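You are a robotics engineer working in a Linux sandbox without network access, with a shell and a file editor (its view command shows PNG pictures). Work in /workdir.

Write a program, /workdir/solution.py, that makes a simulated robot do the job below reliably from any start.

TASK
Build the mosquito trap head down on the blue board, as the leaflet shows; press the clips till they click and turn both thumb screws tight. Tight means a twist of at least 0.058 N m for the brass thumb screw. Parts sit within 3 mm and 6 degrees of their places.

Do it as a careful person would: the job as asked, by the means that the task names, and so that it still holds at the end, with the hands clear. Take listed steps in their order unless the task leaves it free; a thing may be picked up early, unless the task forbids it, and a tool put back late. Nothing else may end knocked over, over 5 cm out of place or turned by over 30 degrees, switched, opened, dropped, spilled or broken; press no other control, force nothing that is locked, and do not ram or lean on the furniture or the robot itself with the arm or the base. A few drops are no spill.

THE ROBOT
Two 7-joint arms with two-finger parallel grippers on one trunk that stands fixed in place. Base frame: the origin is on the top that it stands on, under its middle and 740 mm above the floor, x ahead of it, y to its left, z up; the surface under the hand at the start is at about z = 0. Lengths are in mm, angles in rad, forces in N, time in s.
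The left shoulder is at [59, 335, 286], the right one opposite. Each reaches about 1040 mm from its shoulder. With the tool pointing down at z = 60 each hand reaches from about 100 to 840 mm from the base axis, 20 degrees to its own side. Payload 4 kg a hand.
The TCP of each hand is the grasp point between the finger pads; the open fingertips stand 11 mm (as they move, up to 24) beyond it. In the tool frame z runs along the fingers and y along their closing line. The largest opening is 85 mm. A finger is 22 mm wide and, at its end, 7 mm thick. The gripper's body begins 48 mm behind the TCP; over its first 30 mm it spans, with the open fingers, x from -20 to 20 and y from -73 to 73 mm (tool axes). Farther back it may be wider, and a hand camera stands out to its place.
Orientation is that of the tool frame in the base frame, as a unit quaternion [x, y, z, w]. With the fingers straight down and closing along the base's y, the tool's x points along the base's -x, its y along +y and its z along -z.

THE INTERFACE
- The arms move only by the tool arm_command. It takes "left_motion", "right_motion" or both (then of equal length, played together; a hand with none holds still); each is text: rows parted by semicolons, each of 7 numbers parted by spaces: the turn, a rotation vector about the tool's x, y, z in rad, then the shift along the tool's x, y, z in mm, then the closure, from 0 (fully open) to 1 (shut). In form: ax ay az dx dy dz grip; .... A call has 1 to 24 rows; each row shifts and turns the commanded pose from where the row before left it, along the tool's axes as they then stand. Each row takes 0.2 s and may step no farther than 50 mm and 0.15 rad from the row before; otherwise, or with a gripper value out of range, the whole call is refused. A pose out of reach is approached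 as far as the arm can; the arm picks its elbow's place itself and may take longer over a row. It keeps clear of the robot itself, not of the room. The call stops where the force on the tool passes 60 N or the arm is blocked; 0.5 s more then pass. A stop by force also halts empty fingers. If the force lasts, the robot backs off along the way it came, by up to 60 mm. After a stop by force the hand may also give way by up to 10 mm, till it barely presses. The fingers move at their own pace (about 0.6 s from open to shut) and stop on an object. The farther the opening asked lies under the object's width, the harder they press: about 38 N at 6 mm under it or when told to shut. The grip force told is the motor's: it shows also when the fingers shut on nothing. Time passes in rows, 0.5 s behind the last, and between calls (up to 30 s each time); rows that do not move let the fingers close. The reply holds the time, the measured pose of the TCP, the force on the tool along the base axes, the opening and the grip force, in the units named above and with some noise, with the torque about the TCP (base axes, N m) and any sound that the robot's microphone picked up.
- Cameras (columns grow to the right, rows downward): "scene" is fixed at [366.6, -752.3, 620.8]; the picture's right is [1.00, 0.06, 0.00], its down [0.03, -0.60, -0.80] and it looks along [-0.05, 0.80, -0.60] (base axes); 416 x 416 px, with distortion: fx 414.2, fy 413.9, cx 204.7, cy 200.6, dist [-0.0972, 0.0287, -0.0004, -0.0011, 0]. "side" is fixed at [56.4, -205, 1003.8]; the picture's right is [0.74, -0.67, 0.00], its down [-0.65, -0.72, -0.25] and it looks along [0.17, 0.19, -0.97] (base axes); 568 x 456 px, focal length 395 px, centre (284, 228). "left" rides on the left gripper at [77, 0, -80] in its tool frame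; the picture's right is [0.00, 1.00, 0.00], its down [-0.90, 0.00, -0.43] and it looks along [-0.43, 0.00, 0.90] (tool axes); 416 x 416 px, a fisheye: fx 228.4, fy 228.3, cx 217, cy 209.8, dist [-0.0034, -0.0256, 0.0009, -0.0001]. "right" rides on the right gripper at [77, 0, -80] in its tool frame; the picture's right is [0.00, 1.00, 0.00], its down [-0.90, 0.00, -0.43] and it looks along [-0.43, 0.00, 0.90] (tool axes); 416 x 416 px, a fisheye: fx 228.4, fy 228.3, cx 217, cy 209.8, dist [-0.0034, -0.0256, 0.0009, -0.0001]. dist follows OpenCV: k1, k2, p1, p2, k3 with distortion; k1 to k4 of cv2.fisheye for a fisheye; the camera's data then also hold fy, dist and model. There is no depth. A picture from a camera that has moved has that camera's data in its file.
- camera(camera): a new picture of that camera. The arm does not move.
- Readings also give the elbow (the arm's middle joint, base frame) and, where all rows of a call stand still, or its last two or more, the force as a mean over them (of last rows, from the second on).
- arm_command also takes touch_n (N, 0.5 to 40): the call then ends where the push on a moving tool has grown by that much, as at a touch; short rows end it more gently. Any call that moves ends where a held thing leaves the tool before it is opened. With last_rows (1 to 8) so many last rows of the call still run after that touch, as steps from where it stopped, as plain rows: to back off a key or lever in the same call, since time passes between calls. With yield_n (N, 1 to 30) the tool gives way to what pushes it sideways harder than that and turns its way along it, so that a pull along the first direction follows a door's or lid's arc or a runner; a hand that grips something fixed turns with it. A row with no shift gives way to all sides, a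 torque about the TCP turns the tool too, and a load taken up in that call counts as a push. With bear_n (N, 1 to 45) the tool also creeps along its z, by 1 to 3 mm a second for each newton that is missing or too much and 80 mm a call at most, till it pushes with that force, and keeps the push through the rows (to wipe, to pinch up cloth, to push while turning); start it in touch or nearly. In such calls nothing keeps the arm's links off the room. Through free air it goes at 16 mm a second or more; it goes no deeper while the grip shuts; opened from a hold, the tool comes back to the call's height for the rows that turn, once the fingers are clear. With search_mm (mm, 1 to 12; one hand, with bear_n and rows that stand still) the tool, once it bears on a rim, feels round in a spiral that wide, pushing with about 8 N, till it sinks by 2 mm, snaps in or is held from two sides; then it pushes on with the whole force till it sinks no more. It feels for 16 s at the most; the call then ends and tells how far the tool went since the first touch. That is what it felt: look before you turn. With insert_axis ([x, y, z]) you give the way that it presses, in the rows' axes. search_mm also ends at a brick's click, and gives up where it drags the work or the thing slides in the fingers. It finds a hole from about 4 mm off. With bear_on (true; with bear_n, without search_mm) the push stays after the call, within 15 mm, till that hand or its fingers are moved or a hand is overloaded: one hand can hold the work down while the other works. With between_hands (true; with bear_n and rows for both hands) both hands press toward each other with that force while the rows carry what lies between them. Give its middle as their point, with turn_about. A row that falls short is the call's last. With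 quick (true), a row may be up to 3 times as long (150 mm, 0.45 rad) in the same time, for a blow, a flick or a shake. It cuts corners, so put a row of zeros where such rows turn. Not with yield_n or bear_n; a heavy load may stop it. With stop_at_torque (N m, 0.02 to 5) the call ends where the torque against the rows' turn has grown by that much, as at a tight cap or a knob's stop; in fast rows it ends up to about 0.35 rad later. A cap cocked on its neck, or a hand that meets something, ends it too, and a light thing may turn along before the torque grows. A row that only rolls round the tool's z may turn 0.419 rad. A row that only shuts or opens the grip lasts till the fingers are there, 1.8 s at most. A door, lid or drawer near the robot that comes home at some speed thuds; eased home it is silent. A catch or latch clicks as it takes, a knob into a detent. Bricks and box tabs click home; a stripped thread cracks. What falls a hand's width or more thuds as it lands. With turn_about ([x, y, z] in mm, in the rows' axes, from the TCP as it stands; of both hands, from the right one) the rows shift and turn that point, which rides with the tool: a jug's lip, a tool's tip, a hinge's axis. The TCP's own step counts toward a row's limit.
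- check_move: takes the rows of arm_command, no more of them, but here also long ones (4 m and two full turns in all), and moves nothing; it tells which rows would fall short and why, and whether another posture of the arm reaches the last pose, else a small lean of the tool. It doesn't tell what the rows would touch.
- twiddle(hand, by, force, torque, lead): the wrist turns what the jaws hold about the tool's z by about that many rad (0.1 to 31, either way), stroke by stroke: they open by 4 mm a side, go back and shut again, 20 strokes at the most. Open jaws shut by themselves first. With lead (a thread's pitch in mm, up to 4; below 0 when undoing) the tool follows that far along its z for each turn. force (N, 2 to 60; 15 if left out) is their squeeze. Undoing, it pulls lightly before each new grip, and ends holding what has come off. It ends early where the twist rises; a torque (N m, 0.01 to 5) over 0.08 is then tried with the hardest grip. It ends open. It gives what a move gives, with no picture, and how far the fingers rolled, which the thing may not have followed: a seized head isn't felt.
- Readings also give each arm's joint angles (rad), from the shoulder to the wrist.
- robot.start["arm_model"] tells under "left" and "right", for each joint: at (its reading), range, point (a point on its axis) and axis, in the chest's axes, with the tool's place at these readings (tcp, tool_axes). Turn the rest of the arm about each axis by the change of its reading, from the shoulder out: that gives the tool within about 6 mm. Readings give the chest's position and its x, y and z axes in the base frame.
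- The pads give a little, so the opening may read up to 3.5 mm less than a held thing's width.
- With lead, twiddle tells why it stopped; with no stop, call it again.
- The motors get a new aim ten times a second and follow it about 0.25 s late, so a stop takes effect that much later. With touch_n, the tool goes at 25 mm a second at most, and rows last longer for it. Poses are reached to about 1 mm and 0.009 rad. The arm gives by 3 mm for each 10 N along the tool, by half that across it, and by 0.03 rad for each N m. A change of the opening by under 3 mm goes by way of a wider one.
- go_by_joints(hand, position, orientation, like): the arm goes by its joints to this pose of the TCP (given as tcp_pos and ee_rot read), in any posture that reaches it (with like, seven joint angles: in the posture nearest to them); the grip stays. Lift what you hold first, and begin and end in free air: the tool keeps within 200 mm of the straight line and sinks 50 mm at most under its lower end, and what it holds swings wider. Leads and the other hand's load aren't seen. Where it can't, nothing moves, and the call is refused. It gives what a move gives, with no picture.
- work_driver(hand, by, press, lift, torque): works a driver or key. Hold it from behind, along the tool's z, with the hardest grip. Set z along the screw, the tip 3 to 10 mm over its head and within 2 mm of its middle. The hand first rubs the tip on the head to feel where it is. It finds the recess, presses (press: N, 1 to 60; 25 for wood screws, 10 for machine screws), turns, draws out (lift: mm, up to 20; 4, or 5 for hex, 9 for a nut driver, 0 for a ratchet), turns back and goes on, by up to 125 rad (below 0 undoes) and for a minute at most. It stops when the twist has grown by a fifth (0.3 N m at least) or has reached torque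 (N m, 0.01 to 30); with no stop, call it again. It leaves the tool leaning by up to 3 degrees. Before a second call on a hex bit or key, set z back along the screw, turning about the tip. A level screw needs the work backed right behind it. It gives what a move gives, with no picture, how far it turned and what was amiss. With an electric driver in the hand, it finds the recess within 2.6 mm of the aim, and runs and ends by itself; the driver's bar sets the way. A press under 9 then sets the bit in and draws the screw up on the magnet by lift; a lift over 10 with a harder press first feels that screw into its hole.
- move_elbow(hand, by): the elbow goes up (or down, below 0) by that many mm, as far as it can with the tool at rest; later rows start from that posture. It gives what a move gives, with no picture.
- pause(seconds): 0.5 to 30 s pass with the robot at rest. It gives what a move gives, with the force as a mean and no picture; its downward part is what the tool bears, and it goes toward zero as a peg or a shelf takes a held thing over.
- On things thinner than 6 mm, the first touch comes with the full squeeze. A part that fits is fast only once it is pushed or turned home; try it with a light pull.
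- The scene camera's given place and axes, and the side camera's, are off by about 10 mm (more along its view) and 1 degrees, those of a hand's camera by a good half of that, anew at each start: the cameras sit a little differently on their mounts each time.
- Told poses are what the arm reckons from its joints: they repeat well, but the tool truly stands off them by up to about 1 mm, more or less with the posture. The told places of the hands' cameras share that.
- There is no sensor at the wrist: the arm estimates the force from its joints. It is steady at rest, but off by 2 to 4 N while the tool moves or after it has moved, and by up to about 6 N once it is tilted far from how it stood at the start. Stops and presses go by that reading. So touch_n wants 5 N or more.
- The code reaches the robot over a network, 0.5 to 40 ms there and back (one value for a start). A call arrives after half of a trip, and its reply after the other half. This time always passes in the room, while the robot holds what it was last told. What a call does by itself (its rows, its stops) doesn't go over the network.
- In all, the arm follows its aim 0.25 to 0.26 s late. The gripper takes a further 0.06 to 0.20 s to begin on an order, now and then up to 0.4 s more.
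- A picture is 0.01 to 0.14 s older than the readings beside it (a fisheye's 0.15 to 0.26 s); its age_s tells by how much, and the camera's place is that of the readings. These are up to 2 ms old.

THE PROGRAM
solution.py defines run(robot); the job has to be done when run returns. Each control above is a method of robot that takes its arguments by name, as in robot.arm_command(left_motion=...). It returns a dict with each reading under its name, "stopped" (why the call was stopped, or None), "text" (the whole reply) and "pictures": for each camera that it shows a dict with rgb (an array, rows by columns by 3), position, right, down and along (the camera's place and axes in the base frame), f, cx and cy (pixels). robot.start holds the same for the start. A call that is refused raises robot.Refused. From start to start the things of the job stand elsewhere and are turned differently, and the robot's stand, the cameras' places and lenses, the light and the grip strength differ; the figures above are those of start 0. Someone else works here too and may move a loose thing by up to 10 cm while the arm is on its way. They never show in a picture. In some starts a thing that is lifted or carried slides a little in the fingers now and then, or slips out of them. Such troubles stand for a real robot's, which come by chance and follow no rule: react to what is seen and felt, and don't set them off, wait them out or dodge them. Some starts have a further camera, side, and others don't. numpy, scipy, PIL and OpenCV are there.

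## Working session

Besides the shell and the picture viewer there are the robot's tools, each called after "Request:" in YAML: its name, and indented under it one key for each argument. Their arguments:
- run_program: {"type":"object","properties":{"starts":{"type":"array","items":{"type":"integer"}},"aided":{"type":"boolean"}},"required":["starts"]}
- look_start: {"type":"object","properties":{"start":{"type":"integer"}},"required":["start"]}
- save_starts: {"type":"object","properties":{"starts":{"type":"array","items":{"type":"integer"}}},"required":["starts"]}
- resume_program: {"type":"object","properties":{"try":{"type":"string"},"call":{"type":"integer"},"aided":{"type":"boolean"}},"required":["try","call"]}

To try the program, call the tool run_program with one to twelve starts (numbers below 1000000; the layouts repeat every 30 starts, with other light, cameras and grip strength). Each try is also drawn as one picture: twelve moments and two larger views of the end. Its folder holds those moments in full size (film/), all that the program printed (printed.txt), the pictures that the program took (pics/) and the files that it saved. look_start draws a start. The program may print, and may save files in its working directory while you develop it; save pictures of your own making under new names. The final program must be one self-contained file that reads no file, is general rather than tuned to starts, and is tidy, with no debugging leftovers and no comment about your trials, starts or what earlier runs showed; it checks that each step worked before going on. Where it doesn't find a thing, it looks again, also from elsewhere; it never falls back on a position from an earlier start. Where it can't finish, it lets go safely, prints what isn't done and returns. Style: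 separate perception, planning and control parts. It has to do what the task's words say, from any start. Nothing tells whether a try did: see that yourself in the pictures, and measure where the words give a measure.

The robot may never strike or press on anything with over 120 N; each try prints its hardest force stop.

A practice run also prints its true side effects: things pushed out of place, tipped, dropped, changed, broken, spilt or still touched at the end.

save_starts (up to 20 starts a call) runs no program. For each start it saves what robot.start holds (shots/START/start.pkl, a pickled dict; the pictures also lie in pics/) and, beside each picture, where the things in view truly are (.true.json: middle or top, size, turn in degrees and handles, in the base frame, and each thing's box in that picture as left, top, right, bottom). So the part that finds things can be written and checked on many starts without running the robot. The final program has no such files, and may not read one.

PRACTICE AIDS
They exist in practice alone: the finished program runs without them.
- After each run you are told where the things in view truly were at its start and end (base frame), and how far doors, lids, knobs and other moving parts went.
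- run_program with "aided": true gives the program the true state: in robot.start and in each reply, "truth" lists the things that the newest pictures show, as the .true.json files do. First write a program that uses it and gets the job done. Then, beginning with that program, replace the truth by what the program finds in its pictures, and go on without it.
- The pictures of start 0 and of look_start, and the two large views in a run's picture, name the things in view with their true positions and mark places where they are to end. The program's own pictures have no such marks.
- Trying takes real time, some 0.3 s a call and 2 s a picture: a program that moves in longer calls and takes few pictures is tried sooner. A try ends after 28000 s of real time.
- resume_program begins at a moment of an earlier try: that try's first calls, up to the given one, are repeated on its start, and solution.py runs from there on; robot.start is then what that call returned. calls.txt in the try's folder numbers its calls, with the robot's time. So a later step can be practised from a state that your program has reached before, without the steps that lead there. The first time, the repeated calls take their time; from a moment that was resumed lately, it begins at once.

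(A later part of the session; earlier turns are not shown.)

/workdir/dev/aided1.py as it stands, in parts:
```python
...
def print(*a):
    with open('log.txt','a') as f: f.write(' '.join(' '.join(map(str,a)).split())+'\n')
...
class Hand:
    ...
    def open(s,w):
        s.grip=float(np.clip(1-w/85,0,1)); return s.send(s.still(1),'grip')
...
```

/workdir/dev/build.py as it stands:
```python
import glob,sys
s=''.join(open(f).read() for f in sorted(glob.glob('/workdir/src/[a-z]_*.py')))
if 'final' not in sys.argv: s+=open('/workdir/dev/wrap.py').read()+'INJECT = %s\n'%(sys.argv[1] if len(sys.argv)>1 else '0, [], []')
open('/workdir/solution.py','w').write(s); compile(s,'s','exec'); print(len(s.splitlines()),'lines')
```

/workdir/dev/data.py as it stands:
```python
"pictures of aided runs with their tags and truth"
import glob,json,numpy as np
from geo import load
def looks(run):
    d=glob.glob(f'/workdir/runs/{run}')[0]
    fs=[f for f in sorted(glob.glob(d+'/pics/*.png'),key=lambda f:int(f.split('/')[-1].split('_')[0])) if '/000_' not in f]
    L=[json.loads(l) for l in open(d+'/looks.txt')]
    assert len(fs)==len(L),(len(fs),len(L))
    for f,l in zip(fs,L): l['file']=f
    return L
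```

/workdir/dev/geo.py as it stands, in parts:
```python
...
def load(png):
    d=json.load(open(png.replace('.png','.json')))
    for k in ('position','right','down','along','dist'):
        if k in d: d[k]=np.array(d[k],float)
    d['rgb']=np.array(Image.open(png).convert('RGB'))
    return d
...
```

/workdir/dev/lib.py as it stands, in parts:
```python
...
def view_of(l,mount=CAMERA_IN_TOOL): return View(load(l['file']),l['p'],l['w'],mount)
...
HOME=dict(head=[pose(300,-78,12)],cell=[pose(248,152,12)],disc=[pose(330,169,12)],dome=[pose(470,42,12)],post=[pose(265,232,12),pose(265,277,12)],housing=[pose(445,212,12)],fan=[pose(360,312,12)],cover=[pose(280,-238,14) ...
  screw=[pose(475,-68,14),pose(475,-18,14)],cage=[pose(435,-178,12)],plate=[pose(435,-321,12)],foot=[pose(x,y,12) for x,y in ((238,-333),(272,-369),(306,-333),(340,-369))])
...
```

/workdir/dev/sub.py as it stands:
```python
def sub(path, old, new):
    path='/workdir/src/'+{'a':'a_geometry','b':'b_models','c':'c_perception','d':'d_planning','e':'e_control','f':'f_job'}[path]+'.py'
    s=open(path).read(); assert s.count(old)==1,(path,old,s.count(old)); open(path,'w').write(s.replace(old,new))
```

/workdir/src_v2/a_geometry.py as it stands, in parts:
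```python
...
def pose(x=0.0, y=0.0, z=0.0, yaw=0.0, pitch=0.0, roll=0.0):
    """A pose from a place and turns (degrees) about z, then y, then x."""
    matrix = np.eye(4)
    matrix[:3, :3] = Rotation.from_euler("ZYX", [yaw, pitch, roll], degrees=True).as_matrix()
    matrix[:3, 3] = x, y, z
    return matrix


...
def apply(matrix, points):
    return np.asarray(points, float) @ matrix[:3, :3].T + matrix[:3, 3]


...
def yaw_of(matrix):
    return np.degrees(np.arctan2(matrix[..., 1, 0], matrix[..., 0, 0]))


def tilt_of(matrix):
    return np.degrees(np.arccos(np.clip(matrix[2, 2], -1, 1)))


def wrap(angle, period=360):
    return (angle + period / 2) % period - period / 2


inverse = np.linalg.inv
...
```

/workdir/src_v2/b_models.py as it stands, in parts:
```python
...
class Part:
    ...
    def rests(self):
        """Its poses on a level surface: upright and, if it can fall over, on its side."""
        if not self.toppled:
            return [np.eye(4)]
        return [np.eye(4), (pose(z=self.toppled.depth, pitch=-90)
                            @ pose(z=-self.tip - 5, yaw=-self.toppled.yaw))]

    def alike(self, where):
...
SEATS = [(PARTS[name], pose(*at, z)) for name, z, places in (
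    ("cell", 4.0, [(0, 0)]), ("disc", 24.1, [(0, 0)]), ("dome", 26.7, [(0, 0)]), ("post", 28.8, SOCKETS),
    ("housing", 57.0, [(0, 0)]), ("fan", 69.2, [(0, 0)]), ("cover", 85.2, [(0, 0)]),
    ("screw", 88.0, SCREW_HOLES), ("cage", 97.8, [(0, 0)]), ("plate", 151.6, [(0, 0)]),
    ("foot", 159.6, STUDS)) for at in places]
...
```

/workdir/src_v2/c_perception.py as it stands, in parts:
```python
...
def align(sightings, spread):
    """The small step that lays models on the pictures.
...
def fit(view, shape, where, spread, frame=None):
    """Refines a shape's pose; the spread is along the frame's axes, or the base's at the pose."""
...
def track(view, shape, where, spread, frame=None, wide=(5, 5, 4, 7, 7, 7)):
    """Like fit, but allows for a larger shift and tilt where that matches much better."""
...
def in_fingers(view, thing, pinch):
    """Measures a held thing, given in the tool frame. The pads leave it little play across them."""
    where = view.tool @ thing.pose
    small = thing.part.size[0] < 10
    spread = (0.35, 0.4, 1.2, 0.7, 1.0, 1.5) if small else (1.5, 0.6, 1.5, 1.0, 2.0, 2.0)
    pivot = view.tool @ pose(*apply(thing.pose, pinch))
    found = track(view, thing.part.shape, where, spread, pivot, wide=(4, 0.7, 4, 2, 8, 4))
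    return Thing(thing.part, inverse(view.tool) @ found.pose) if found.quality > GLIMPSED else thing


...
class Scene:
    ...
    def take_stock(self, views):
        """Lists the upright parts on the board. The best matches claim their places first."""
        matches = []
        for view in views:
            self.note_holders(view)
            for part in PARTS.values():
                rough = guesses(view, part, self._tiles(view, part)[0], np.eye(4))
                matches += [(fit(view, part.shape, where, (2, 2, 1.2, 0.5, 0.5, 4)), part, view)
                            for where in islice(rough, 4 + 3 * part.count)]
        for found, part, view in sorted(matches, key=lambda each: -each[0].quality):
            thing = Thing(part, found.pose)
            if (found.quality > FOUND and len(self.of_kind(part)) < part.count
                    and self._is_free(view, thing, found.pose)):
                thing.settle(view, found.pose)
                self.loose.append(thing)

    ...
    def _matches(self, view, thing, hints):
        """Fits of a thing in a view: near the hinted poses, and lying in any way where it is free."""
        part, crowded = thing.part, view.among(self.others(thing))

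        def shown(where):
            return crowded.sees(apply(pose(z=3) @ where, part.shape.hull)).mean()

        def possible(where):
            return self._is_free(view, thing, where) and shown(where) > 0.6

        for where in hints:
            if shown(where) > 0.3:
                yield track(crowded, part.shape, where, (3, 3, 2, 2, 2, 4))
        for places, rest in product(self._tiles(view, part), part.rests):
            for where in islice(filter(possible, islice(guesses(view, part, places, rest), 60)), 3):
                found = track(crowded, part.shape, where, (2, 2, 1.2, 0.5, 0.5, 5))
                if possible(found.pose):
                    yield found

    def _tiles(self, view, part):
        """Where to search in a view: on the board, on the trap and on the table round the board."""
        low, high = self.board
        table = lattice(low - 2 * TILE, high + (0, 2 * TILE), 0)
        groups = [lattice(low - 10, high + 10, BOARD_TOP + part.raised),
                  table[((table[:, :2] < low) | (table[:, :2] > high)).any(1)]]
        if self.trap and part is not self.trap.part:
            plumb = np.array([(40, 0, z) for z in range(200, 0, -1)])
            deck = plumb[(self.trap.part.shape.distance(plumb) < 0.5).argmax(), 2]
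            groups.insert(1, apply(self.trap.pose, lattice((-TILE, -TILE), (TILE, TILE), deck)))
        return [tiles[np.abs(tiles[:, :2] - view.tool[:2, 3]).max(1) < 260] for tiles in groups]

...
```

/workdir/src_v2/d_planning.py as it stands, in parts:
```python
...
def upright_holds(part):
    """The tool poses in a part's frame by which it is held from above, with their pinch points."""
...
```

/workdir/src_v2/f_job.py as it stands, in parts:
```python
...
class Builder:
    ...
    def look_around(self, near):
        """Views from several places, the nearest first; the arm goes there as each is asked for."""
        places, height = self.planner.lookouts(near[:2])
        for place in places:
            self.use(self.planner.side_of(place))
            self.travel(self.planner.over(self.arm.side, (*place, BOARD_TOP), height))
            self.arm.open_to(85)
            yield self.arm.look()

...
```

```bash
cd /workdir/dev && cat > h2.py <<'EOF'
from lib import *
import collections,sys
from multiprocessing import Pool
def one(run):
    L=looks(run); out=[]; n=-1; prev=''
    for k,l in enumerate(L):
        if l['tag'] in('measure_load','set_down') and L[k-1]['tag']=='pick':
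            v=view_of(l,np.array(l['mount']))
            best=min(((np.linalg.norm((v.tool@inverse(t)-pose(z=p.entry)@HOME['head'][0]@s)[:3,3])+tilt_of(v.tool@inverse(t))+(abs(wrap(yaw_of(v.tool@inverse(t)),p.period)) if p.period else 0)+abs(l['w']-p.width),p,t,pin) for p,s in SEATS if abs(l['w']-p.width)<2 for t,pin in upright_holds(p)),key=lambda e:e[0],default=None)
            if not best or best[0]>9: continue
            _,p,t,pin=best; piv=v.tool@pose(*apply(inverse(t),pin))
            step,nn,w=align([(v,p.shape,v.tool@inverse(t),piv)],(1.5,.6,1.5,1,2,2)); out.append((p.name,step))
    return out
D=collections.defaultdict(list)
for r in Pool(2).map(one,['026_start%d'%s for s in (2,3,4,6,7,8,9,10,11,12,13)]+['027_start%d'%s for s in (2,3,5,9)]):
    for n,s in r: D[n].append(s)
for n in D: a=np.array(D[n]); print('%-8s'%n,len(a),'med',np.median(a,0),'sd',a.std(0),'max',np.abs(a).max(0))
EOF
OMP_NUM_THREADS=1 python h2.py
```

```text
cell     15 med [-1.24 -0.05  1.93  0.01  0.41  0.28] sd [0.3  0.12 0.37 0.03 0.31 0.43] max [1.79 0.21 2.34 0.06 0.94 0.88]
disc     15 med [-0.35  0.05  0.43  0.18 -0.92  0.01] sd [0.48 0.24 0.59 0.52 0.56 0.02] max [1.13 0.43 1.35 0.96 1.9  0.03]
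dome     15 med [ 0.08 -0.02 -0.51  0.06  0.54 -0.03] sd [0.36 0.05 0.65 0.65 0.29 0.09] max [0.67 0.11 2.04 1.31 1.11 0.18]
post     30 med [ 0.25 -0.04 -0.12 -0.38 -0.1   0.03] sd [0.73 0.19 0.66 1.15 0.72 0.67] max [1.83 0.46 1.45 2.33 3.09 1.65]
housing  15 med [-0.2  -0.07 -0.03 -0.46  0.02 -0.06] sd [0.65 0.14 0.49 0.15 0.29 0.18] max [1.56 0.33 1.07 0.76 0.62 0.42]
fan      15 med [-0.01  0.06 -0.24 -0.31 -0.71 -0.06] sd [0.78 0.06 0.75 0.22 0.51 0.19] max [1.7  0.12 2.1  0.72 1.69 0.39]
cover    15 med [ 0.29 -0.31  0.25 -0.16 -0.13 -0.1 ] sd [0.54 0.09 0.35 0.48 0.44 1.63] max [0.81 0.42 1.11 1.31 0.87 5.09]
screw    30 med [-1.05 -0.33  1.28 -0.44  1.88  0.03] sd [0.8  0.21 0.96 0.32 1.28 0.03] max [2.64 0.58 2.56 1.2  5.55 0.08]
cage     15 med [ 0.12 -0.    0.36  0.08 -0.05 -0.09] sd [0.66 0.07 0.5  0.29 0.9  0.16] max [1.64 0.13 0.96 0.71 3.47 0.41]
plate    15 med [ 0.25 -0.03  0.5  -0.09 -0.05  0.  ] sd [0.66 0.1  0.51 0.38 0.23 1.35] max [1.38 0.26 1.87 0.94 0.52 5.33]
foot     57 med [-0.84 -0.03  1.35  0.02 -1.05  0.01] sd [0.57 0.19 0.68 0.32 0.48 0.35] max [2.41 0.64 3.33 1.21 2.59 1.77]
```

```bash
cd /workdir/dev && python - <<'EOF'
from sub import sub
sub('c','(0.35, 0.4, 1.2, 0.7, 1.0, 1.5) if small else (1.5, 0.6, 1.5, 1.0, 2.0, 2.0)','(0.35, 0.35, 1.2, 0.5, 1.0, 1.0) if small else (1.5, 0.4, 1.5, 0.5, 2.0, 2.0)')
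sub('b','''        if not self.toppled:
            return [np.eye(4)]
        return [np.eye(4), (pose(z=self.toppled.depth, pitch=-90)
                            @ pose(z=-self.tip - 5, yaw=-self.toppled.yaw))]
''','''        rests = [pose(z=self.raised)]
        if self.toppled:
            rests.append(pose(z=self.toppled.depth, pitch=-90)
                         @ pose(z=-self.tip - 5, yaw=-self.toppled.yaw))
        return rests
''')
sub('c','BOARD_TOP + part.raised),','BOARD_TOP),')
sub('c','self._tiles(view, part)[0], np.eye(4))','self._tiles(view, part)[0], part.rests[0])')
sub('c','(fit(view, part.shape, where, (2, 2, 1.2, 0.5, 0.5, 4)), part, view)','(fit(view, part.shape, where, (2, 2, 0.4, 0.5, 0.5, 4)), part, view)')
sub('c','track(crowded, part.shape, where, (2, 2, 1.2, 0.5, 0.5, 5))','track(crowded, part.shape, where, (2, 2, 0.7, 0.5, 0.5, 5))')
EOF
python build.py "3, list(range(16)), [0.15, 0.15, 0.4, 0.7, 1.0]"
```

```text
1724 lines
```

Request:
run_program:
  starts: [0,1,4,6,8,10]
  aided: true

```text
start 0: the program ran to its end; ended at 1045 s after 664 calls; force stops 0; side effects: none; picture: runs/028_start0/film.png
truly, at the start (base frame, mm): small square fan middle [360.0, 312.0, 20.0], turned -90.0 degrees; funnel cover middle [280.0, -238.0, 42.0], turned -90.0 degrees; lithium cell middle [248.0, 152.0, 21.0], turned -90.0 degrees; round led disc middle [330.0, 169.0, 22.0], turned -90.0 degrees; purple light dome middle [470.0, 42.0, 25.0], turned -90.0 degrees; side post middle [265.0, 232.0, 30.0], turned -90.0 degrees; side post middle [265.0, 277.0, 30.0], turned -90.0 degrees; fan housing middle [445.0, 212.0, 31.0], turned -90.0 degrees; brass thumb screw middle [475.0, -18.0, 31.0], turned -90.0 degrees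; brass thumb screw middle [475.0, -68.0, 31.0], turned -90.0 degrees; grey catch cage middle [435.0, -178.0, 41.0], turned -90.0 degrees; studded bottom plate middle [435.0, -321.0, 22.0], turned -90.0 degrees; rubber foot middle [238.0, -333.0, 19.0], turned -90.0 degrees; rubber foot middle [272.0, -369.0, 19.0], turned -90.0 degrees; rubber foot middle [306.0, -333.0, 19.0], turned -90.0 degrees; rubber foot middle [340.0, -369.0, 19.0], turned -90.0 degrees
truly, at the end (base frame, mm): small square fan middle [299.0, -78.0, 89.0], turned -89.0 degrees; funnel cover middle [300.0, -78.0, 125.0], turned -89.0 degrees; lithium cell middle [300.0, -78.0, 26.0], turned -89.0 degrees; round led disc middle [300.0, -78.0, 46.0], turned -90.0 degrees; purple light dome middle [300.0, -78.0, 52.0], turned -89.0 degrees; side post middle [301.0, -124.0, 59.0], turned -89.0 degrees; side post middle [299.0, -32.0, 59.0], turned -89.0 degrees; fan housing middle [300.0, -78.0, 88.0], turned -89.0 degrees; brass thumb screw middle [373.0, -37.0, 29.0], turned -90.0 degrees; brass thumb screw middle [259.0, -120.0, 117.0], turned -108.0 degrees; grey catch cage middle [435.0, -178.0, 41.0], turned -90.0 degrees; studded bottom plate middle [435.0, -321.0, 22.0], turned -90.0 degrees; rubber foot middle [238.0, -333.0, 19.0], turned -90.0 degrees; rubber foot middle [272.0, -369.0, 19.0], turned -90.0 degrees; rubber foot middle [306.0, -333.0, 19.0], turned -90.0 degrees; rubber foot middle [340.0, -369.0, 19.0], turned -90.0 degrees
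screw: it slipped out of the fingers
screw: the screw is not between the fingers
screw: it does not lie still
screw: it does not lie still
screw: it is not between the fingers
screw: it does not lie still
Not finished: the screw could not be fitted. Still to fit: screw, cage, plate, foot, foot, foot, foot.

start 1: the program ran to its end; ended at 555 s after 433 calls; force stops 0; side effects: none; picture: runs/028_start1/film.png
truly, at the start (base frame, mm): small square fan middle [360.0, 312.0, 20.0], turned -90.0 degrees; funnel cover middle [280.0, -238.0, 42.0], turned -90.0 degrees; lithium cell middle [248.0, 152.0, 21.0], turned -90.0 degrees; round led disc middle [330.0, 169.0, 22.0], turned -90.0 degrees; purple light dome middle [470.0, 42.0, 25.0], turned -90.0 degrees; side post middle [265.0, 232.0, 30.0], turned -90.0 degrees; side post middle [265.0, 277.0, 30.0], turned -90.0 degrees; fan housing middle [445.0, 212.0, 31.0], turned -90.0 degrees; brass thumb screw middle [475.0, -18.0, 31.0], turned -90.0 degrees; brass thumb screw middle [475.0, -68.0, 31.0], turned -90.0 degrees; grey catch cage middle [435.0, -178.0, 41.0], turned -90.0 degrees; studded bottom plate middle [435.0, -321.0, 22.0], turned -90.0 degrees; rubber foot middle [238.0, -333.0, 19.0], turned -90.0 degrees; rubber foot middle [272.0, -369.0, 19.0], turned -90.0 degrees; rubber foot middle [306.0, -333.0, 19.0], turned -90.0 degrees; rubber foot middle [340.0, -369.0, 19.0], turned -90.0 degrees
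truly, at the end (base frame, mm): small square fan middle [300.0, -79.0, 90.0], turned -90.0 degrees; funnel cover middle [300.0, -78.0, 126.0], turned -90.0 degrees; lithium cell middle [300.0, -78.0, 26.0], turned -90.0 degrees; round led disc middle [300.0, -78.0, 46.0], turned -90.0 degrees; purple light dome middle [300.0, -78.0, 52.0], turned -90.0 degrees; side post middle [299.0, -124.0, 59.0], turned -91.0 degrees; side post middle [300.0, -32.0, 59.0], turned -91.0 degrees; fan housing middle [300.0, -78.0, 89.0], turned -90.0 degrees; brass thumb screw middle [475.0, -18.0, 31.0], turned -90.0 degrees; brass thumb screw middle [326.0, -123.0, 118.0], turned -131.0 degrees; grey catch cage middle [435.0, -178.0, 41.0], turned -90.0 degrees; studded bottom plate middle [435.0, -321.0, 22.0], turned -90.0 degrees; rubber foot middle [238.0, -333.0, 19.0], turned -90.0 degrees; rubber foot middle [272.0, -369.0, 19.0], turned -90.0 degrees; rubber foot middle [306.0, -333.0, 19.0], turned -90.0 degrees; rubber foot middle [340.0, -369.0, 19.0], turned -90.0 degrees
post: it slipped out of the fingers
screw: it slipped out of the fingers
screw: it is not between the fingers
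screw: it is not between the fingers
screw: it is not between the fingers
screw: it is not between the fingers
screw: the fingers met something on the way down
Not finished: the screw could not be fitted. Still to fit: screw, screw, cage, plate, foot, foot, foot, foot.

start 4: the program ran to its end; ended at 839 s after 649 calls; force stops 0; side effects: none; picture: runs/028_start4/film.png
truly, at the start (base frame, mm): small square fan middle [360.0, 312.0, 20.0], turned -90.0 degrees; funnel cover middle [280.0, -238.0, 42.0], turned -90.0 degrees; lithium cell middle [248.0, 152.0, 21.0], turned -90.0 degrees; round led disc middle [330.0, 169.0, 22.0], turned -90.0 degrees; purple light dome middle [470.0, 42.0, 25.0], turned -90.0 degrees; side post middle [265.0, 232.0, 30.0], turned -90.0 degrees; side post middle [265.0, 277.0, 30.0], turned -90.0 degrees; fan housing middle [445.0, 212.0, 31.0], turned -90.0 degrees; brass thumb screw middle [475.0, -18.0, 31.0], turned -90.0 degrees; brass thumb screw middle [475.0, -68.0, 31.0], turned -90.0 degrees; grey catch cage middle [435.0, -178.0, 41.0], turned -90.0 degrees; studded bottom plate middle [435.0, -321.0, 22.0], turned -90.0 degrees; rubber foot middle [238.0, -333.0, 19.0], turned -90.0 degrees; rubber foot middle [272.0, -369.0, 19.0], turned -90.0 degrees; rubber foot middle [306.0, -333.0, 19.0], turned -90.0 degrees; rubber foot middle [340.0, -369.0, 19.0], turned -90.0 degrees
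truly, at the end (base frame, mm): small square fan middle [300.0, -78.0, 89.0], turned -90.0 degrees; funnel cover middle [301.0, -78.0, 125.0], turned -90.0 degrees; lithium cell middle [300.0, -78.0, 26.0], turned -90.0 degrees; round led disc middle [300.0, -78.0, 46.0], turned -90.0 degrees; purple light dome middle [300.0, -78.0, 52.0], turned -91.0 degrees; side post middle [300.0, -124.0, 59.0], turned -91.0 degrees; side post middle [301.0, -32.0, 59.0], turned -90.0 degrees; fan housing middle [300.0, -78.0, 88.0], turned -90.0 degrees; brass thumb screw middle [342.0, -37.0, 117.0], turned -102.0 degrees; brass thumb screw middle [259.0, -118.0, 117.0], turned -104.0 degrees; grey catch cage middle [301.0, -78.0, 139.0], turned -91.0 degrees; studded bottom plate middle [301.0, -78.0, 173.0], turned -91.0 degrees; rubber foot middle [263.0, -115.0, 178.0], turned -91.0 degrees; rubber foot middle [264.0, -41.0, 178.0], turned -93.0 degrees; rubber foot middle [309.0, -309.0, 19.0], turned -91.0 degrees; rubber foot middle [340.0, -369.0, 19.0], turned -90.0 degrees
cell: it slipped out of the fingers
housing: it slipped out of the fingers
foot: it slipped out of the fingers
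foot: no grasp of it is in reach
foot: no grasp of it is in reach
foot: no grasp of it is in reach
foot: no grasp of it is in reach
foot: no grasp of it is in reach
Not finished: the foot could not be fitted. Still to fit: foot, foot.

start 6: the program ran to its end; ended at 821 s after 552 calls; force stops 0; side effects: none; picture: runs/028_start6/film.png
truly, at the start (base frame, mm): small square fan middle [360.0, 312.0, 20.0], turned -90.0 degrees; funnel cover middle [280.0, -238.0, 42.0], turned -90.0 degrees; lithium cell middle [248.0, 152.0, 21.0], turned -90.0 degrees; round led disc middle [330.0, 169.0, 22.0], turned -90.0 degrees; purple light dome middle [470.0, 42.0, 25.0], turned -90.0 degrees; side post middle [265.0, 232.0, 30.0], turned -90.0 degrees; side post middle [265.0, 277.0, 30.0], turned -90.0 degrees; fan housing middle [445.0, 212.0, 31.0], turned -90.0 degrees; brass thumb screw middle [475.0, -18.0, 31.0], turned -90.0 degrees; brass thumb screw middle [475.0, -68.0, 31.0], turned -90.0 degrees; grey catch cage middle [435.0, -178.0, 41.0], turned -90.0 degrees; studded bottom plate middle [435.0, -321.0, 22.0], turned -90.0 degrees; rubber foot middle [238.0, -333.0, 19.0], turned -90.0 degrees; rubber foot middle [272.0, -369.0, 19.0], turned -90.0 degrees; rubber foot middle [306.0, -333.0, 19.0], turned -90.0 degrees; rubber foot middle [340.0, -369.0, 19.0], turned -90.0 degrees
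truly, at the end (base frame, mm): small square fan middle [301.0, -78.0, 89.0], turned -90.0 degrees; funnel cover middle [300.0, -79.0, 125.0], turned -90.0 degrees; lithium cell middle [300.0, -78.0, 26.0], turned -90.0 degrees; round led disc middle [300.0, -78.0, 46.0], turned -90.0 degrees; purple light dome middle [300.0, -78.0, 52.0], turned -90.0 degrees; side post middle [300.0, -124.0, 59.0], turned -90.0 degrees; side post middle [300.0, -32.0, 59.0], turned -89.0 degrees; fan housing middle [300.0, -78.0, 88.0], turned -90.0 degrees; brass thumb screw middle [341.0, -37.0, 117.0], turned -94.0 degrees; brass thumb screw middle [259.0, -119.0, 117.0], turned -97.0 degrees; grey catch cage middle [300.0, -79.0, 139.0], turned -90.0 degrees; studded bottom plate middle [300.0, -79.0, 173.0], turned -90.0 degrees; rubber foot middle [262.0, -115.0, 178.0], turned -70.0 degrees; rubber foot middle [263.0, -41.0, 178.0], turned -90.0 degrees; rubber foot middle [336.0, -116.0, 178.0], turned -88.0 degrees; rubber foot middle [337.0, -42.0, 178.0], turned -98.0 degrees
post: it slipped out of the fingers
cover: it slipped out of the fingers
screw: it slipped out of the fingers
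The trap is built.

start 8: the program ran to its end; ended at 875 s after 457 calls; force stops 0; side effects: none; picture: runs/028_start8/film.png
truly, at the start (base frame, mm): small square fan middle [360.0, 312.0, 20.0], turned -90.0 degrees; funnel cover middle [280.0, -238.0, 42.0], turned -90.0 degrees; lithium cell middle [248.0, 152.0, 21.0], turned -90.0 degrees; round led disc middle [330.0, 169.0, 22.0], turned -90.0 degrees; purple light dome middle [470.0, 42.0, 25.0], turned -90.0 degrees; side post middle [265.0, 232.0, 30.0], turned -90.0 degrees; side post middle [265.0, 277.0, 30.0], turned -90.0 degrees; fan housing middle [445.0, 212.0, 31.0], turned -90.0 degrees; brass thumb screw middle [475.0, -18.0, 31.0], turned -90.0 degrees; brass thumb screw middle [475.0, -68.0, 31.0], turned -90.0 degrees; grey catch cage middle [435.0, -178.0, 41.0], turned -90.0 degrees; studded bottom plate middle [435.0, -321.0, 22.0], turned -90.0 degrees; rubber foot middle [238.0, -333.0, 19.0], turned -90.0 degrees; rubber foot middle [272.0, -369.0, 19.0], turned -90.0 degrees; rubber foot middle [306.0, -333.0, 19.0], turned -90.0 degrees; rubber foot middle [340.0, -369.0, 19.0], turned -90.0 degrees
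truly, at the end (base frame, mm): small square fan middle [300.0, -79.0, 89.0], turned -91.0 degrees; funnel cover middle [300.0, -79.0, 125.0], turned -89.0 degrees; lithium cell middle [300.0, -79.0, 26.0], turned -90.0 degrees; round led disc middle [300.0, -79.0, 46.0], turned -90.0 degrees; purple light dome middle [300.0, -79.0, 52.0], turned -91.0 degrees; side post middle [300.0, -125.0, 59.0], turned -90.0 degrees; side post middle [300.0, -33.0, 59.0], turned -90.0 degrees; fan housing middle [300.0, -79.0, 88.0], turned 180.0 degrees; brass thumb screw middle [475.0, -18.0, 31.0], turned -90.0 degrees; brass thumb screw middle [260.0, -121.0, 117.0], turned -19.0 degrees; grey catch cage middle [435.0, -178.0, 41.0], turned -90.0 degrees; studded bottom plate middle [435.0, -321.0, 22.0], turned -90.0 degrees; rubber foot middle [238.0, -333.0, 19.0], turned -90.0 degrees; rubber foot middle [272.0, -369.0, 19.0], turned -90.0 degrees; rubber foot middle [306.0, -333.0, 19.0], turned -90.0 degrees; rubber foot middle [340.0, -369.0, 19.0], turned -90.0 degrees
cell: it slipped out of the fingers
housing: it slipped out of the fingers
screw: it does not come tight
screw: the right arm was stopped: out of reach
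screw: the fingers shut to 3.2 mm on it
screw: the fingers shut to 4.0 mm on it
screw: the fingers shut to 4.8 mm on it
screw: the right arm was stopped: out of reach
Not finished: the screw could not be fitted. Still to fit: screw, screw, cage, plate, foot, foot, foot, foot.

start 10: the program ran to its end; ended at 169 s after 108 calls; force stops 0; side effects: none; picture: runs/028_start10/film.png
truly, at the start (base frame, mm): small square fan middle [360.0, 312.0, 20.0], turned -90.0 degrees; funnel cover middle [280.0, -238.0, 42.0], turned -90.0 degrees; lithium cell middle [248.0, 152.0, 21.0], turned -90.0 degrees; round led disc middle [330.0, 169.0, 22.0], turned -90.0 degrees; purple light dome middle [470.0, 42.0, 25.0], turned -90.0 degrees; side post middle [265.0, 232.0, 30.0], turned -90.0 degrees; side post middle [265.0, 277.0, 30.0], turned -90.0 degrees; fan housing middle [445.0, 212.0, 31.0], turned -90.0 degrees; brass thumb screw middle [475.0, -18.0, 31.0], turned -90.0 degrees; brass thumb screw middle [475.0, -68.0, 31.0], turned -90.0 degrees; grey catch cage middle [435.0, -178.0, 41.0], turned -90.0 degrees; studded bottom plate middle [435.0, -321.0, 22.0], turned -90.0 degrees; rubber foot middle [238.0, -333.0, 19.0], turned -90.0 degrees; rubber foot middle [272.0, -369.0, 19.0], turned -90.0 degrees; rubber foot middle [306.0, -333.0, 19.0], turned -90.0 degrees; rubber foot middle [340.0, -369.0, 19.0], turned -90.0 degrees
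truly, at the end (base frame, mm): small square fan middle [360.0, 312.0, 20.0], turned -90.0 degrees; funnel cover middle [280.0, -238.0, 42.0], turned -90.0 degrees; lithium cell middle [300.0, -79.0, 26.0], turned -90.0 degrees; round led disc middle [310.0, 0.0, 41.0], turned -90.0 degrees; purple light dome middle [470.0, 42.0, 25.0], turned -90.0 degrees; side post middle [265.0, 232.0, 30.0], turned -90.0 degrees; side post middle [265.0, 277.0, 30.0], turned -90.0 degrees; fan housing middle [445.0, 212.0, 31.0], turned -90.0 degrees; brass thumb screw middle [475.0, -18.0, 31.0], turned -90.0 degrees; brass thumb screw middle [475.0, -68.0, 31.0], turned -90.0 degrees; grey catch cage middle [435.0, -178.0, 41.0], turned -90.0 degrees; studded bottom plate middle [435.0, -321.0, 22.0], turned -90.0 degrees; rubber foot middle [238.0, -333.0, 19.0], turned -90.0 degrees; rubber foot middle [272.0, -369.0, 19.0], turned -90.0 degrees; rubber foot middle [306.0, -333.0, 19.0], turned -90.0 degrees; rubber foot middle [340.0, -369.0, 19.0], turned -90.0 degrees
disc: it slipped out of the fingers
disc: the left arm was stopped: out of reach
disc: the left arm was stopped: out of reach
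disc: the left arm was stopped: out of reach
disc: the left arm was stopped: out of reach
disc: the left arm was stopped: out of reach
Not finished: the disc could not be fitted. Still to fit: disc, dome, post, post, housing, fan, cover, screw, screw, cage, plate, foot, foot, foot, foot.
```

```bash
cd /workdir/dev && python sm.py 28 14 10 4; grep -A12 "out of reach" ../runs/028_start10/log.txt | head -8 | cut -c1-330
```

```text
===== 028_start4
  cell | !! INJECT drop cell 0.7 (285.1 -8.2 69.8 y0.4 t0.3)
  cell | !! set_down it slipped out of the fingers
  cell | -- pick_out cell 0s
  cell | -- pick_out cell 0s
  cell | -- pick_out cell 0s
  cell | -- pick_out cell 0s
  cell | -- pick_out cell 0s
  cell | -- pick_out cell 0s
  cell | -- pick_out cell (288.1 42.7 12.6 y-174.0 t0.1) 0.44; (283.5 67.4 12.0 y20.9 t0.0) 0.28; 0s
  cell | -- pick_out cell 0s
  cell | -- pick_out cell 0s
  cell | FIT in_fingers cell (300.4 -76.7 38.3 y-0.1 t0.2) d [-0.1 0. -2.7] n52 q0.53
  housing | !! INJECT drop housing 0.15 (434.6 191.0 70.6 y0.1 t0.2)
  housing | !! set_down it slipped out of the fingers
  ... 32
===== 028_start10
  disc | !! INJECT drop disc 0.7 (309.2 -4.3 71.3 y0.3 t0.2)
  disc | !! set_down it slipped out of the fingers
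  disc | -- pick_out disc 1s
  disc | -- pick_out disc 1s
  disc | -- pick_out disc 1s
  disc | -- pick_out disc (316.8 2.0 14.2 y0.2 t33.0) 0.47; 1s
  disc | -- pick_out disc (306.5 6.4 9.9 y0.0 t30.0) 0.46; (303.6 5.7 11.1 y-0.5 t30.9) 0.45; 1s
  disc | -- pick_out disc 0s
  disc | -- pick_out disc 0s
  disc | -- pick_out disc 0s
  disc | -- pick_out disc 0s
  disc | #97 153.6 l travel (332.0 41.7 175.2 | 0 -0 -0) F [ 0.5 1.8 -0.6] w 85.1 ['left hand out of reach, approached as far as the arm can: row 11 (row 11: joint 1 at its end (1
  disc | !! choose the left arm was stopped: out of reach
  disc | #99 155.5 l travel (327.8 33.6 211.4 | 0 -0 -0) F [1.7 0.6 0. ] w 85.1 ['left hand out of reach, approached as far as the arm can: row 1 (row 1: joint 1 at its end (1 is 
  ... 22
#2 3.5 l survey move_elbow (400.7 222.5 220.2 | 0 -0 0) e [-0.2 -0. 0.2] F [1. 1.1 0.7] w 85.1 el 357 ['left hand out of reach, approached as far as the arm can: row 1']
#3 4.5 l survey (400.7 222.5 220.1 | 0 -0 0) e [-0.2 -0. 0.1] F [0.8 1.1 0.8] w 85.1 el 357
#4 5.8 l survey (400.7 222.5 220.0 | 0 -0 0) e [-0.1 -0. -0.1] F [0.8 1. 0.7] w 30.8 el 357
#5 LOOK survey
#6 6.8 l survey (400.7 222.5 220.0 | 0 -0 0) e [-0.1 -0. -0. ] F [0.8 1.1 0.7] w 58.8 el 357
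#7 LOOK survey
#8 7.9 l survey (400.7 222.5 220.0 | 0 -0 0) e [-0. -0. -0.] F [0.9 1. 0.9] w 85.1 el 357
#9 LOOK survey
```

View /workdir/v.png

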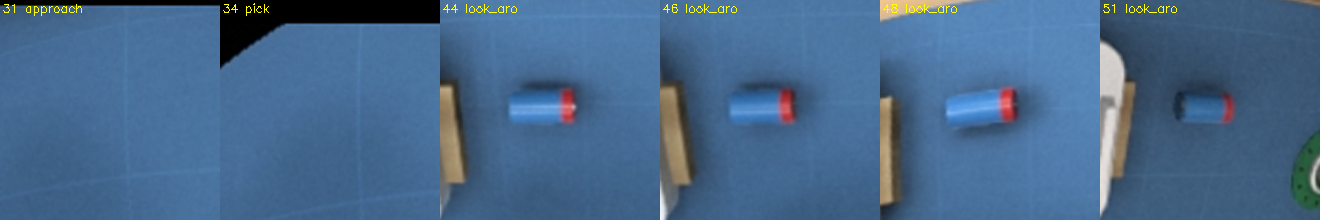

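```bash
cd /workdir/dev && sed -i "s/T\[0\]\['middle'\]/T[0]['centre']/" tr.py && python - <<'EOF'
import pickle,glob,numpy as np
f=sorted(glob.glob('/workdir/shots/*/start.pkl'))
s=pickle.load(open(f[0],'rb'))
for side in ('left','right'):
    m=s['arm_model'][side]
    J=m['joints'] if 'joints' in m else m
    for j in J: print(side,j) if side=='left' else print(side,j['range'],end='; ')
print([k for k in s if 'joint' in k])
for g in f[:6]:
    s=pickle.load(open(g,'rb')); print(s['left_joint angles'],s['right_joint angles'],s['chest position'],s['left_tcp_pos'])
EOF
head -c 600 ../runs/028_start10/calls.txt; sed -n '95,98p' ../runs/028_start10/calls.txt | cut -c1-200; python - <<'EOF'
import json
for l in open('/workdir/runs/028_start10/looks.txt').readlines()[-3:]:
    print([t for t in json.loads(l)['truth'] if 'disc' in t['name']])
EOF
```

```text
left at
left range
left point
left axis
left slides
left tcp
left tool_axes
1 1.9 s arm_command
2 3.5 s move_elbow
3 4.5 s arm_command
4 5.8 s arm_command
5 5.9 s camera
6 6.8 s arm_command
7 6.9 s camera
8 7.9 s arm_command
9 7.9 s camera
10 8.2 s camera
11 9.8 s arm_command
12 11.5 s move_elbow
13 12.5 s arm_command
14 14.0 s arm_command
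15 14.1 s camera
16 15.2 s arm_command
17 15.3 s camera
18 16.3 s arm_command
19 16.3 s camera
20 16.6 s camera
21 48.3 s arm_command
22 52.1 s arm_command
23 53.2 s arm_command
24 53.3 s camera
25 53.5 s check_move
26 54.6 s arm_command
27 58.1 s arm_command
28 58.2 s camera
29 58.4 s check_move
30 59.7 s arm_command
31 59.8 s came95 148.5 s arm_command
96 150.6 s move_elbow
97 153.6 s arm_command
98 154.7 s arm_command
[{'name': 'round led disc', 'centre': [310.0, 0.0, 41.0], 'size': [72.0, 72.0, 20.0], 'yaw': -90.0, 'tilt': 37, 'foot_top_z': [11.0, 71.0]}]
[{'name': 'round led disc', 'centre': [310.0, 0.0, 41.0], 'size': [72.0, 72.0, 20.0], 'yaw': -90.0, 'tilt': 37, 'foot_top_z': [11.0, 71.0]}]
[{'name': 'round led disc', 'centre': [310.0, 0.0, 41.0], 'size': [72.0, 72.0, 20.0], 'yaw': -90.0, 'tilt': 37, 'foot_top_z': [11.0, 71.0]}]Traceback (most recent call last):
  File "<stdin>", line 7, in <module>
TypeError: string indices must be integers, not 'str'
```

```bash
cd /workdir/dev && python - <<'EOF'
import pickle,glob,numpy as np
f=sorted(glob.glob('/workdir/shots/*/start.pkl'))
s=pickle.load(open(f[0],'rb'))
for side in ('left','right'):
    m=s['arm_model'][side]
    for k in m: print(side,k,np.round(m[k],2).tolist()) if side=='left' or k in('range',) else 0
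print([k for k in s if 'joint' in k])
for g in f[:5]:
    s=pickle.load(open(g,'rb')); print([s[k] for k in s if 'joint' in k],s['chest position'])
EOF
python sm.py 28 40 4 | tail -n +14 | cut -c1-150
```

```text
left at [-0.11, 0.36, -0.75, 1.61, 0.26, 1.27, 2.45]
left range [[-3.05, 3.05], [-2.2, 2.2], [-3.05, 3.05], [0.03, 2.53], [-3.05, 3.05], [-2.04, 2.04], [-3.05, 3.05]]
left point [[60.0, 330.0, -128.3], [59.4, 335.3, 0.0], [133.2, 350.1, 196.6], [204.2, 353.4, 394.7], [354.3, 222.1, 333.7], [432.2, 157.9, 301.9], [432.0, 157.7, 134.4]]
left axis [[0.0, 0.0, -1.0], [-0.11, 0.99, 0.0], [0.35, 0.04, 0.93], [0.55, 0.8, -0.24], [0.74, -0.61, -0.3], [0.63, 0.77, -0.0], [-0.0, -0.0, -1.0]]
  housing | !! INJECT drop housing 0.15 (434.6 191.0 70.6 y0.1 t0.2)
  housing | !! set_down it slipped out of the fingers
  housing | -- pick_out housing (436.0 193.0 10.7 y0.3 t0.7) 0.85; (435.7 193.0 11.2 y0.2 t0.2) 0.84; 3s
  cage | FIT in_fingers cage (300.2 -77.9 121.1 y-1.4 t0.4) d [-0.5 0.3 -5. ] n216 q0.41
  plate | FIT check plate (444.1 -321.4 12.6 y0.6 t0.7) d [9. 0.6 0.8] n156 q0.10
  plate | -- pick_out plate (442.9 -247.8 11.8 y1.1 t0.2) 0.72; (442.9 -247.8 11.6 y1.2 t0.4) 0.72; 2s
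  foot | !! INJECT drop foot 0.15 (309.2 -308.5 70.3 y0.1 t0.1)
  foot | !! set_down it slipped out of the fingers
  foot | -- pick_out foot (310.0 -309.3 12.0 y0.0 t0.0) 0.74; (309.6 -309.7 14.9 y-0.1 t6.2) 0.72; 1s
  foot | !! choose no grasp of it is in reach
  foot | -- pick_out foot (309.6 -309.5 12.0 y0.0 t0.0) 0.69; (309.7 -309.6 11.7 y0.0 t0.3) 0.69; 2s
  foot | !! choose no grasp of it is in reach
  foot | -- pick_out foot (309.9 -309.7 11.7 y0.1 t0.3) 0.71; (309.8 -309.6 12.0 y0.0 t0.0) 0.70; 2s
  foot | !! choose no grasp of it is in reach
  foot | -- pick_out foot (310.1 -309.6 11.6 y0.1 t0.4) 0.71; (310.0 -309.4 12.0 y0.0 t0.0) 0.69; 2s
  foot | !! choose no grasp of it is in reach
  foot | -- pick_out foot (310.1 -309.9 11.2 y0.1 t0.1) 0.70; (309.9 -309.6 12.0 y0.1 t0.0) 0.70; 2s
  foot | !! choose no grasp of it is in reach
  foot | !! install the foot could not be fitted
  foot | #649 839.3 r travel (397.9 -274.5 266.3 | 0 -0 -0) F [-0.2 -0.6 -0.8] w 80.0 ['right hand out of reach, approached as far as the arm can: rowTraceback (most recent call last):
  File "<stdin>", line 6, in <module>
    return _wrapfunc(a, 'round', decimals=decimals, out=out)
    return _wrapit(obj, method, *args, **kwds)
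    result = getattr(arr, method)(*args, **kwds)
numpy._core._exceptions._UFuncOutputCastingError: Cannot cast ufunc 'multiply' output from dtype('float64') to dtype('bool') with casting rule 'same_kind'
```

```bash
cd /workdir/dev && awk '/INJECT drop housing/,/== install fan/' ../runs/028_start8/log.txt | grep -E "^(!!|--|FIT)" | cut -c1-140; python - <<'EOF'
import json
L=[json.loads(l) for l in open('/workdir/runs/028_start8/looks.txt')]
last=None
for l in L:
    t=[(t['centre'],t['yaw'],t.get('tilt')) for t in l['truth'] if 'housing' in t['name']]
    if t and t!=last and l['call']<260: print(l['call'],l['tag'],t); last=t
EOF
for s in 0 1; do awk '/INJECT drop screw/,0' ../runs/028_start$s/log.txt | grep -E "^(!!|--|FIT)" | head -22 | sed 's/ p0 / /' | cut -c1-135; echo; done
```

```text
!! INJECT drop housing 0.7 (344.6 11.0 98.0 y-0.0 t0.3)
!! set_down it slipped out of the fingers
-- pick_out housing (554.5 89.8 24.1 y0.2 t11.0) 0.39; (346.0 18.0 11.6 y0.1 t0.3) 0.39; 5s
-- pick_out housing 5s
-- pick_out housing (369.0 -3.8 6.9 y26.9 t9.9) 0.33; (550.9 11.2 12.3 y175.1 t0.1) 0.27; 6s
-- pick_out housing (555.8 165.1 12.0 y93.4 t0.2) 0.27; (559.1 84.3 17.8 y-0.9 t8.6) 0.26; 2s
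-- pick_out housing 2s
-- pick_out housing 8s
-- pick_out housing 8s
-- pick_out housing 6s
-- pick_out housing 7s
FIT place_trap trap (300.3 -78.6 12.5 y0.1 t0.1) d [-0.2 -0. 0.5] s0.70 p0 n530 q0.75
-- choose side 1 w2 pick [547. 145. 72. -0. -1. -2.] place [302. -25. 121. 0. 10. 0.] 0.2s
FIT check housing (553.6 91.0 26.1 y-1.1 t8.1) d [-0.9 1.1 2. ] s0.30 p0 n288 q0.40
-- choose side 1 w2 pick [507. 93. 81. 89. 1. 8.] place [247. -79. 120. 90. -0. 0.] 0.1s
FIT check housing (562.9 97.8 25.9 y-1.8 t8.0) d [ 9.3 6.8 -0.1] s0.09 p0 n291 q0.19
-- pick_out housing (342.8 11.2 25.7 y89.7 t11.4) 0.47; (345.4 13.9 11.8 y-1.8 t0.1) 0.36; 3s
-- pick_out housing (555.8 -117.1 12.4 y153.3 t0.1) 0.29; (556.9 89.3 28.2 y-0.6 t7.7) 0.26; 5s
-- pick_out housing (563.0 -26.3 13.3 y92.6 t8.8) 0.27; 7s
-- pick_out housing (555.9 162.7 12.2 y86.4 t0.3) 0.25; 2s
-- pick_out housing (560.4 9.9 28.4 y175.1 t11.3) 0.43; (367.8 -3.6 9.2 y42.7 t16.1) 0.33; 5s
-- pick_out housing 7s
-- pick_out housing 2s
-- pick_out housing 5s
-- pick_out housing 5s
-- choose side 1 w2 pick [295. 18. 80. 89. -0. 6.] place [298. -25. 121. 0. -10. 0.] 0.1s
FIT check housing (341.5 8.6 25.5 y-89.9 t11.7) d [-1.3 -2.6 -0.3] s0.14 p0 n277 q0.19
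-- pick_out housing (342.2 3.3 42.1 y-86.2 t36.6) 0.62; (553.3 120.2 11.8 y94.0 t0.9) 0.28; 6s
-- choose side 1 w2 pick [404. 23. 77. 88. 5. 10.] place [ 293. -132. 121. 0. -30. 0.] 0.1s
FIT check housing (342.0 4.5 42.6 y-86.2 t36.5) d [-0.3 1.1 0.5] s0.59 p0 n286 q0.65
FIT pick housing (341.9 5.0 42.5 y-86.3 t36.5) d [-0. 0.5 -0.1] s0.59 p0 n254 q0.63
FIT in_fingers housing (300.9 -78.8 87.5 y179.8 t0.6) d [ 0.7 -0.2 -1.3] s0.62 p0 n229 q0.67
FIT beyond trap (300.1 -78.6 12.3 y-0.2 t0.2) d [-0.1 -0. 0.3] s0.57 p0 n187 q0.67
FIT place_trap trap (299.9 -78.8 12.5 y-0.6 t0.2) d [-0.3 -0.2 0.5] s0.73 p0 n341 q0.77
5 survey [([445.0, 212.0, 31.0], -90.0, 0)]
213 look_around [([345.0, 15.0, 58.0], -86.0, 37)]
!! INJECT drop screw 0.15 (476.0 -18.3 72.5 y-0.2 t0.4)
!! set_down it slipped out of the fingers
-- pick_out screw (483.9 -19.4 12.8 y0.3 t14.9) 0.65; (473.0 -18.1 13.2 y-0.0 t1.8) 0.45; 1s
FIT place_trap trap (298.5 -78.1 12.1 y-0.2 t0.5) d [ 0.2 -0.1 0.1] s0.65 n282 q0.68
-- choose side -1 w14 pick [474. -18. 60. 0. -5. -2.] place [342. -37. 153. -0. 10. 0.] 0.2s
FIT check screw (483.4 -19.1 13.1 y0.7 t14.8) d [-0.6 0.3 0.3] s0.34 n40 q0.54
FIT pick screw (483.9 -19.3 13.3 y0.3 t14.8) d [ 0.6 -0.3 0.2] s0.32 n53 q0.48
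FIT in_fingers screw (333.3 -36.5 117.0 y0.2 t17.3) d [-6.4 0.7 -2. ] s0.54 n61 q0.60
FIT beyond trap (300.2 -78.1 12.2 y-0.1 t0.2) d [1.7 0. 0.2] s0.59 n213 q0.69
!! screw_in the screw is not between the fingers
-- pick_out screw 1s
-- pick_out screw (366.2 -44.6 14.1 y0.0 t0.1) 0.51; (367.2 -43.7 14.0 y-0.1 t0.1) 0.46; 1s
-- pick_out screw 1s
-- pick_out screw (375.8 -34.9 14.2 y0.9 t13.9) 0.39; (372.8 -31.4 9.1 y-0.1 t6.2) 0.37; 1s
-- pick_out screw (365.1 -28.9 14.0 y-0.1 t0.1) 0.27; 1s
-- pick_out screw 0s
-- pick_out screw 0s
-- pick_out screw 0s
-- pick_out screw 0s
FIT place_trap trap (298.6 -78.0 12.4 y-0.4 t0.5) d [-1.6 0.1 0.4] s0.67 n277 q0.69
-- choose side -1 w14 pick [370. -45. 63. 0. 15. 0.] place [343. -37. 153. -0. 15. 0.] 1.2s
FIT check screw (366.2 -44.6 14.1 y0.0 t0.0) d [0. 0. 0.] s0.00 n2 q0.00

!! INJECT drop screw 0.7 (306.8 -107.8 173.0 y-0.3 t0.2)
!! set_down it slipped out of the fingers
-- pick_out screw (309.6 -117.2 117.0 y160.7 t89.9) 0.33; (333.4 -113.4 111.9 y-0.2 t11.6) 0.26; 2s
-- pick_out screw (335.7 -128.1 104.2 y0.2 t4.7) 0.40; (312.4 -112.6 117.0 y138.3 t90.0) 0.36; 1s
-- pick_out screw (308.0 -124.6 106.8 y0.5 t22.6) 0.32; (308.5 -130.6 116.6 y4.7 t90.0) 0.27; 1s
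-- pick_out screw (310.2 -119.9 117.1 y-13.0 t90.1) 0.30; 1s
-- pick_out screw 1s
-- pick_out screw 0s
-- pick_out screw (311.9 -121.1 116.6 y-14.9 t90.0) 0.31; (311.7 -131.6 116.9 y15.9 t90.1) 0.25; 0s
-- pick_out screw 0s
-- pick_out screw 0s
FIT place_trap trap (299.9 -78.1 12.0 y-0.5 t0.1) d [-0.2 0.1 -0. ] s0.75 n245 q0.81
-- choose side -1 w14 pick [ 338. -125. 151. 0. 3. -4.] place [ 259. -119. 151. -1. -0. 0.] 0.2s
FIT check screw (337.3 -125.8 104.4 y0.1 t16.7) d [1.5 2.3 0.1] s0.40 n30 q0.55
-- choose side -1 w14 pick [ 326. -127. 152. 0. -7. 1.] place [ 261. -119. 153. -1. 10. 0.] 0.1s
FIT check screw (338.6 -124.2 105.0 y-0.2 t25.4) d [1.3 1.6 0.6] s0.29 n35 q0.52
FIT pick screw (330.9 -124.6 104.7 y0.9 t25.6) d [-7.7 -0.4 -0.2] s0.18 n50 q0.35
!! pick it is not between the fingers
-- pick_out screw (339.6 -124.8 106.3 y-0.2 t23.8) 0.45; (335.6 -125.7 111.9 y-0.4 t21.2) 0.45; 1s
-- pick_out screw (338.4 -123.7 104.1 y-1.5 t26.4) 0.37; (313.4 -128.3 115.0 y7.4 t105.5) 0.33; 1s
-- pick_out screw (334.6 -129.5 110.4 y-0.2 t11.3) 0.46; (337.7 -128.7 100.4 y0.2 t5.4) 0.43; 1s
-- pick_out screw (342.1 -120.8 105.5 y-3.0 t45.9) 0.46; (354.2 -101.0 116.3 y-123.8 t90.1) 0.33; 0s
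```

```bash
cd /workdir/dev && cat > tt.py <<'EOF'
import json,sys
run,name=sys.argv[1:3]; a,b=int(sys.argv[3]),int(sys.argv[4]); last=None
for l in map(json.loads,open(f'/workdir/runs/{run}/looks.txt')):
    t=[(t['centre'],t['yaw'],t.get('tilt')) for t in l['truth'] if name in t['name']]
    if t and t!=last and a<=l['call']<=b: print(l['call'],l['tag'],t); last=t
EOF
grep -B1 "INJECT drop screw" ../runs/028_start[01]/log.txt | cut -c1-70; python tt.py 028_start0 screw 290 380;  python tt.py 028_start1 screw 250 330; awk '/INJECT drop screw/,/!! screw_in/' ../runs/028_start0/log.txt | grep -E "^#.*(set_down|let_go|pick )" | sed 's/ e \[[^]]*\]//; s/ el .*[0-9]//' | cut -c1-110
```

```text
../runs/028_start0/log.txt-#283 418.8 r _dropping (474.7 -18.6 119.7 |
../runs/028_start0/log.txt:!! INJECT drop screw 0.15 (476.0 -18.3 72.5
--
../runs/028_start1/log.txt-#276 341.5 r _dropping (306.1 -107.7 221.1 
../runs/028_start1/log.txt:!! INJECT drop screw 0.7 (306.8 -107.8 173.
290 look_around [([475.0, -18.0, 31.0], -89.0, 0), ([259.0, -119.0, 117.0], -109.0, 0)]
304 set_down [([335.0, -37.0, 138.0], -90.0, 15), ([259.0, -119.0, 117.0], -109.0, 0)]
325 look_around [([373.0, -38.0, 29.0], -90.0, 180), ([259.0, -119.0, 117.0], -109.0, 0)]
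355 approach [([373.0, -38.0, 29.0], -90.0, 180), ([258.0, -119.0, 117.0], -109.0, 0)]
358 look_around [([373.0, -38.0, 29.0], -90.0, 180), ([258.0, -119.0, 117.0], -110.0, 0)]
252 approach [([475.0, -18.0, 31.0], -90.0, 0), ([475.0, -68.0, 31.0], -90.0, 0)]
283 look_around [([475.0, -18.0, 31.0], -90.0, 0), ([326.0, -122.0, 117.0], -122.0, 90)]
#286 422.9 r let_go (474.6 -18.4 119.6 | -0 0 0) F [-1.5 -0.1 -0.2] w 13.2
#287 424.0 r let_go (475.0 -17.9 156.7 | -0 0 0) F [-0.5 0.7 -1.4] w 13.2
#298 436.4 r pick (471.9 -17.3 93.0 | 1 -5 -2) F [-1.3 1.1 1. ] w 30.5
#299 438.5 r pick (472.2 -17.5 60.6 | 1 -5 -2) F [ 0. 0.9 -0.5] w 30.5
#301 439.5 r pick (472.3 -17.6 60.8 | 1 -5 -2) F [ 0.2 0.6 -0.1] w 14.0
#302 440.6 r pick (472.5 -17.9 80.7 | 1 -5 -2) F [-0.4 -1. -1.6] w 14.0
#304 LOOK set_down
#305 445.4 r set_down (332.6 -36.4 164.4 | -0 -7 -2) F [-0.1 1.5 0.6] w 14.0
#306 447.3 r set_down (333.1 -36.5 157.0 | -0 -7 -2) F [-1.8 1.3 1.4] w 14.0 (righ']
#307 448.2 r let_go (333.1 -36.5 157.0 | -0 -7 -2) F [-1.9 1.3 0.9] w 27.7 ['heard: thud']
#308 449.3 r let_go (332.2 -37.0 193.1 | -0 -7 -2) F [-0.2 0.4 0. ] w 27.7
```

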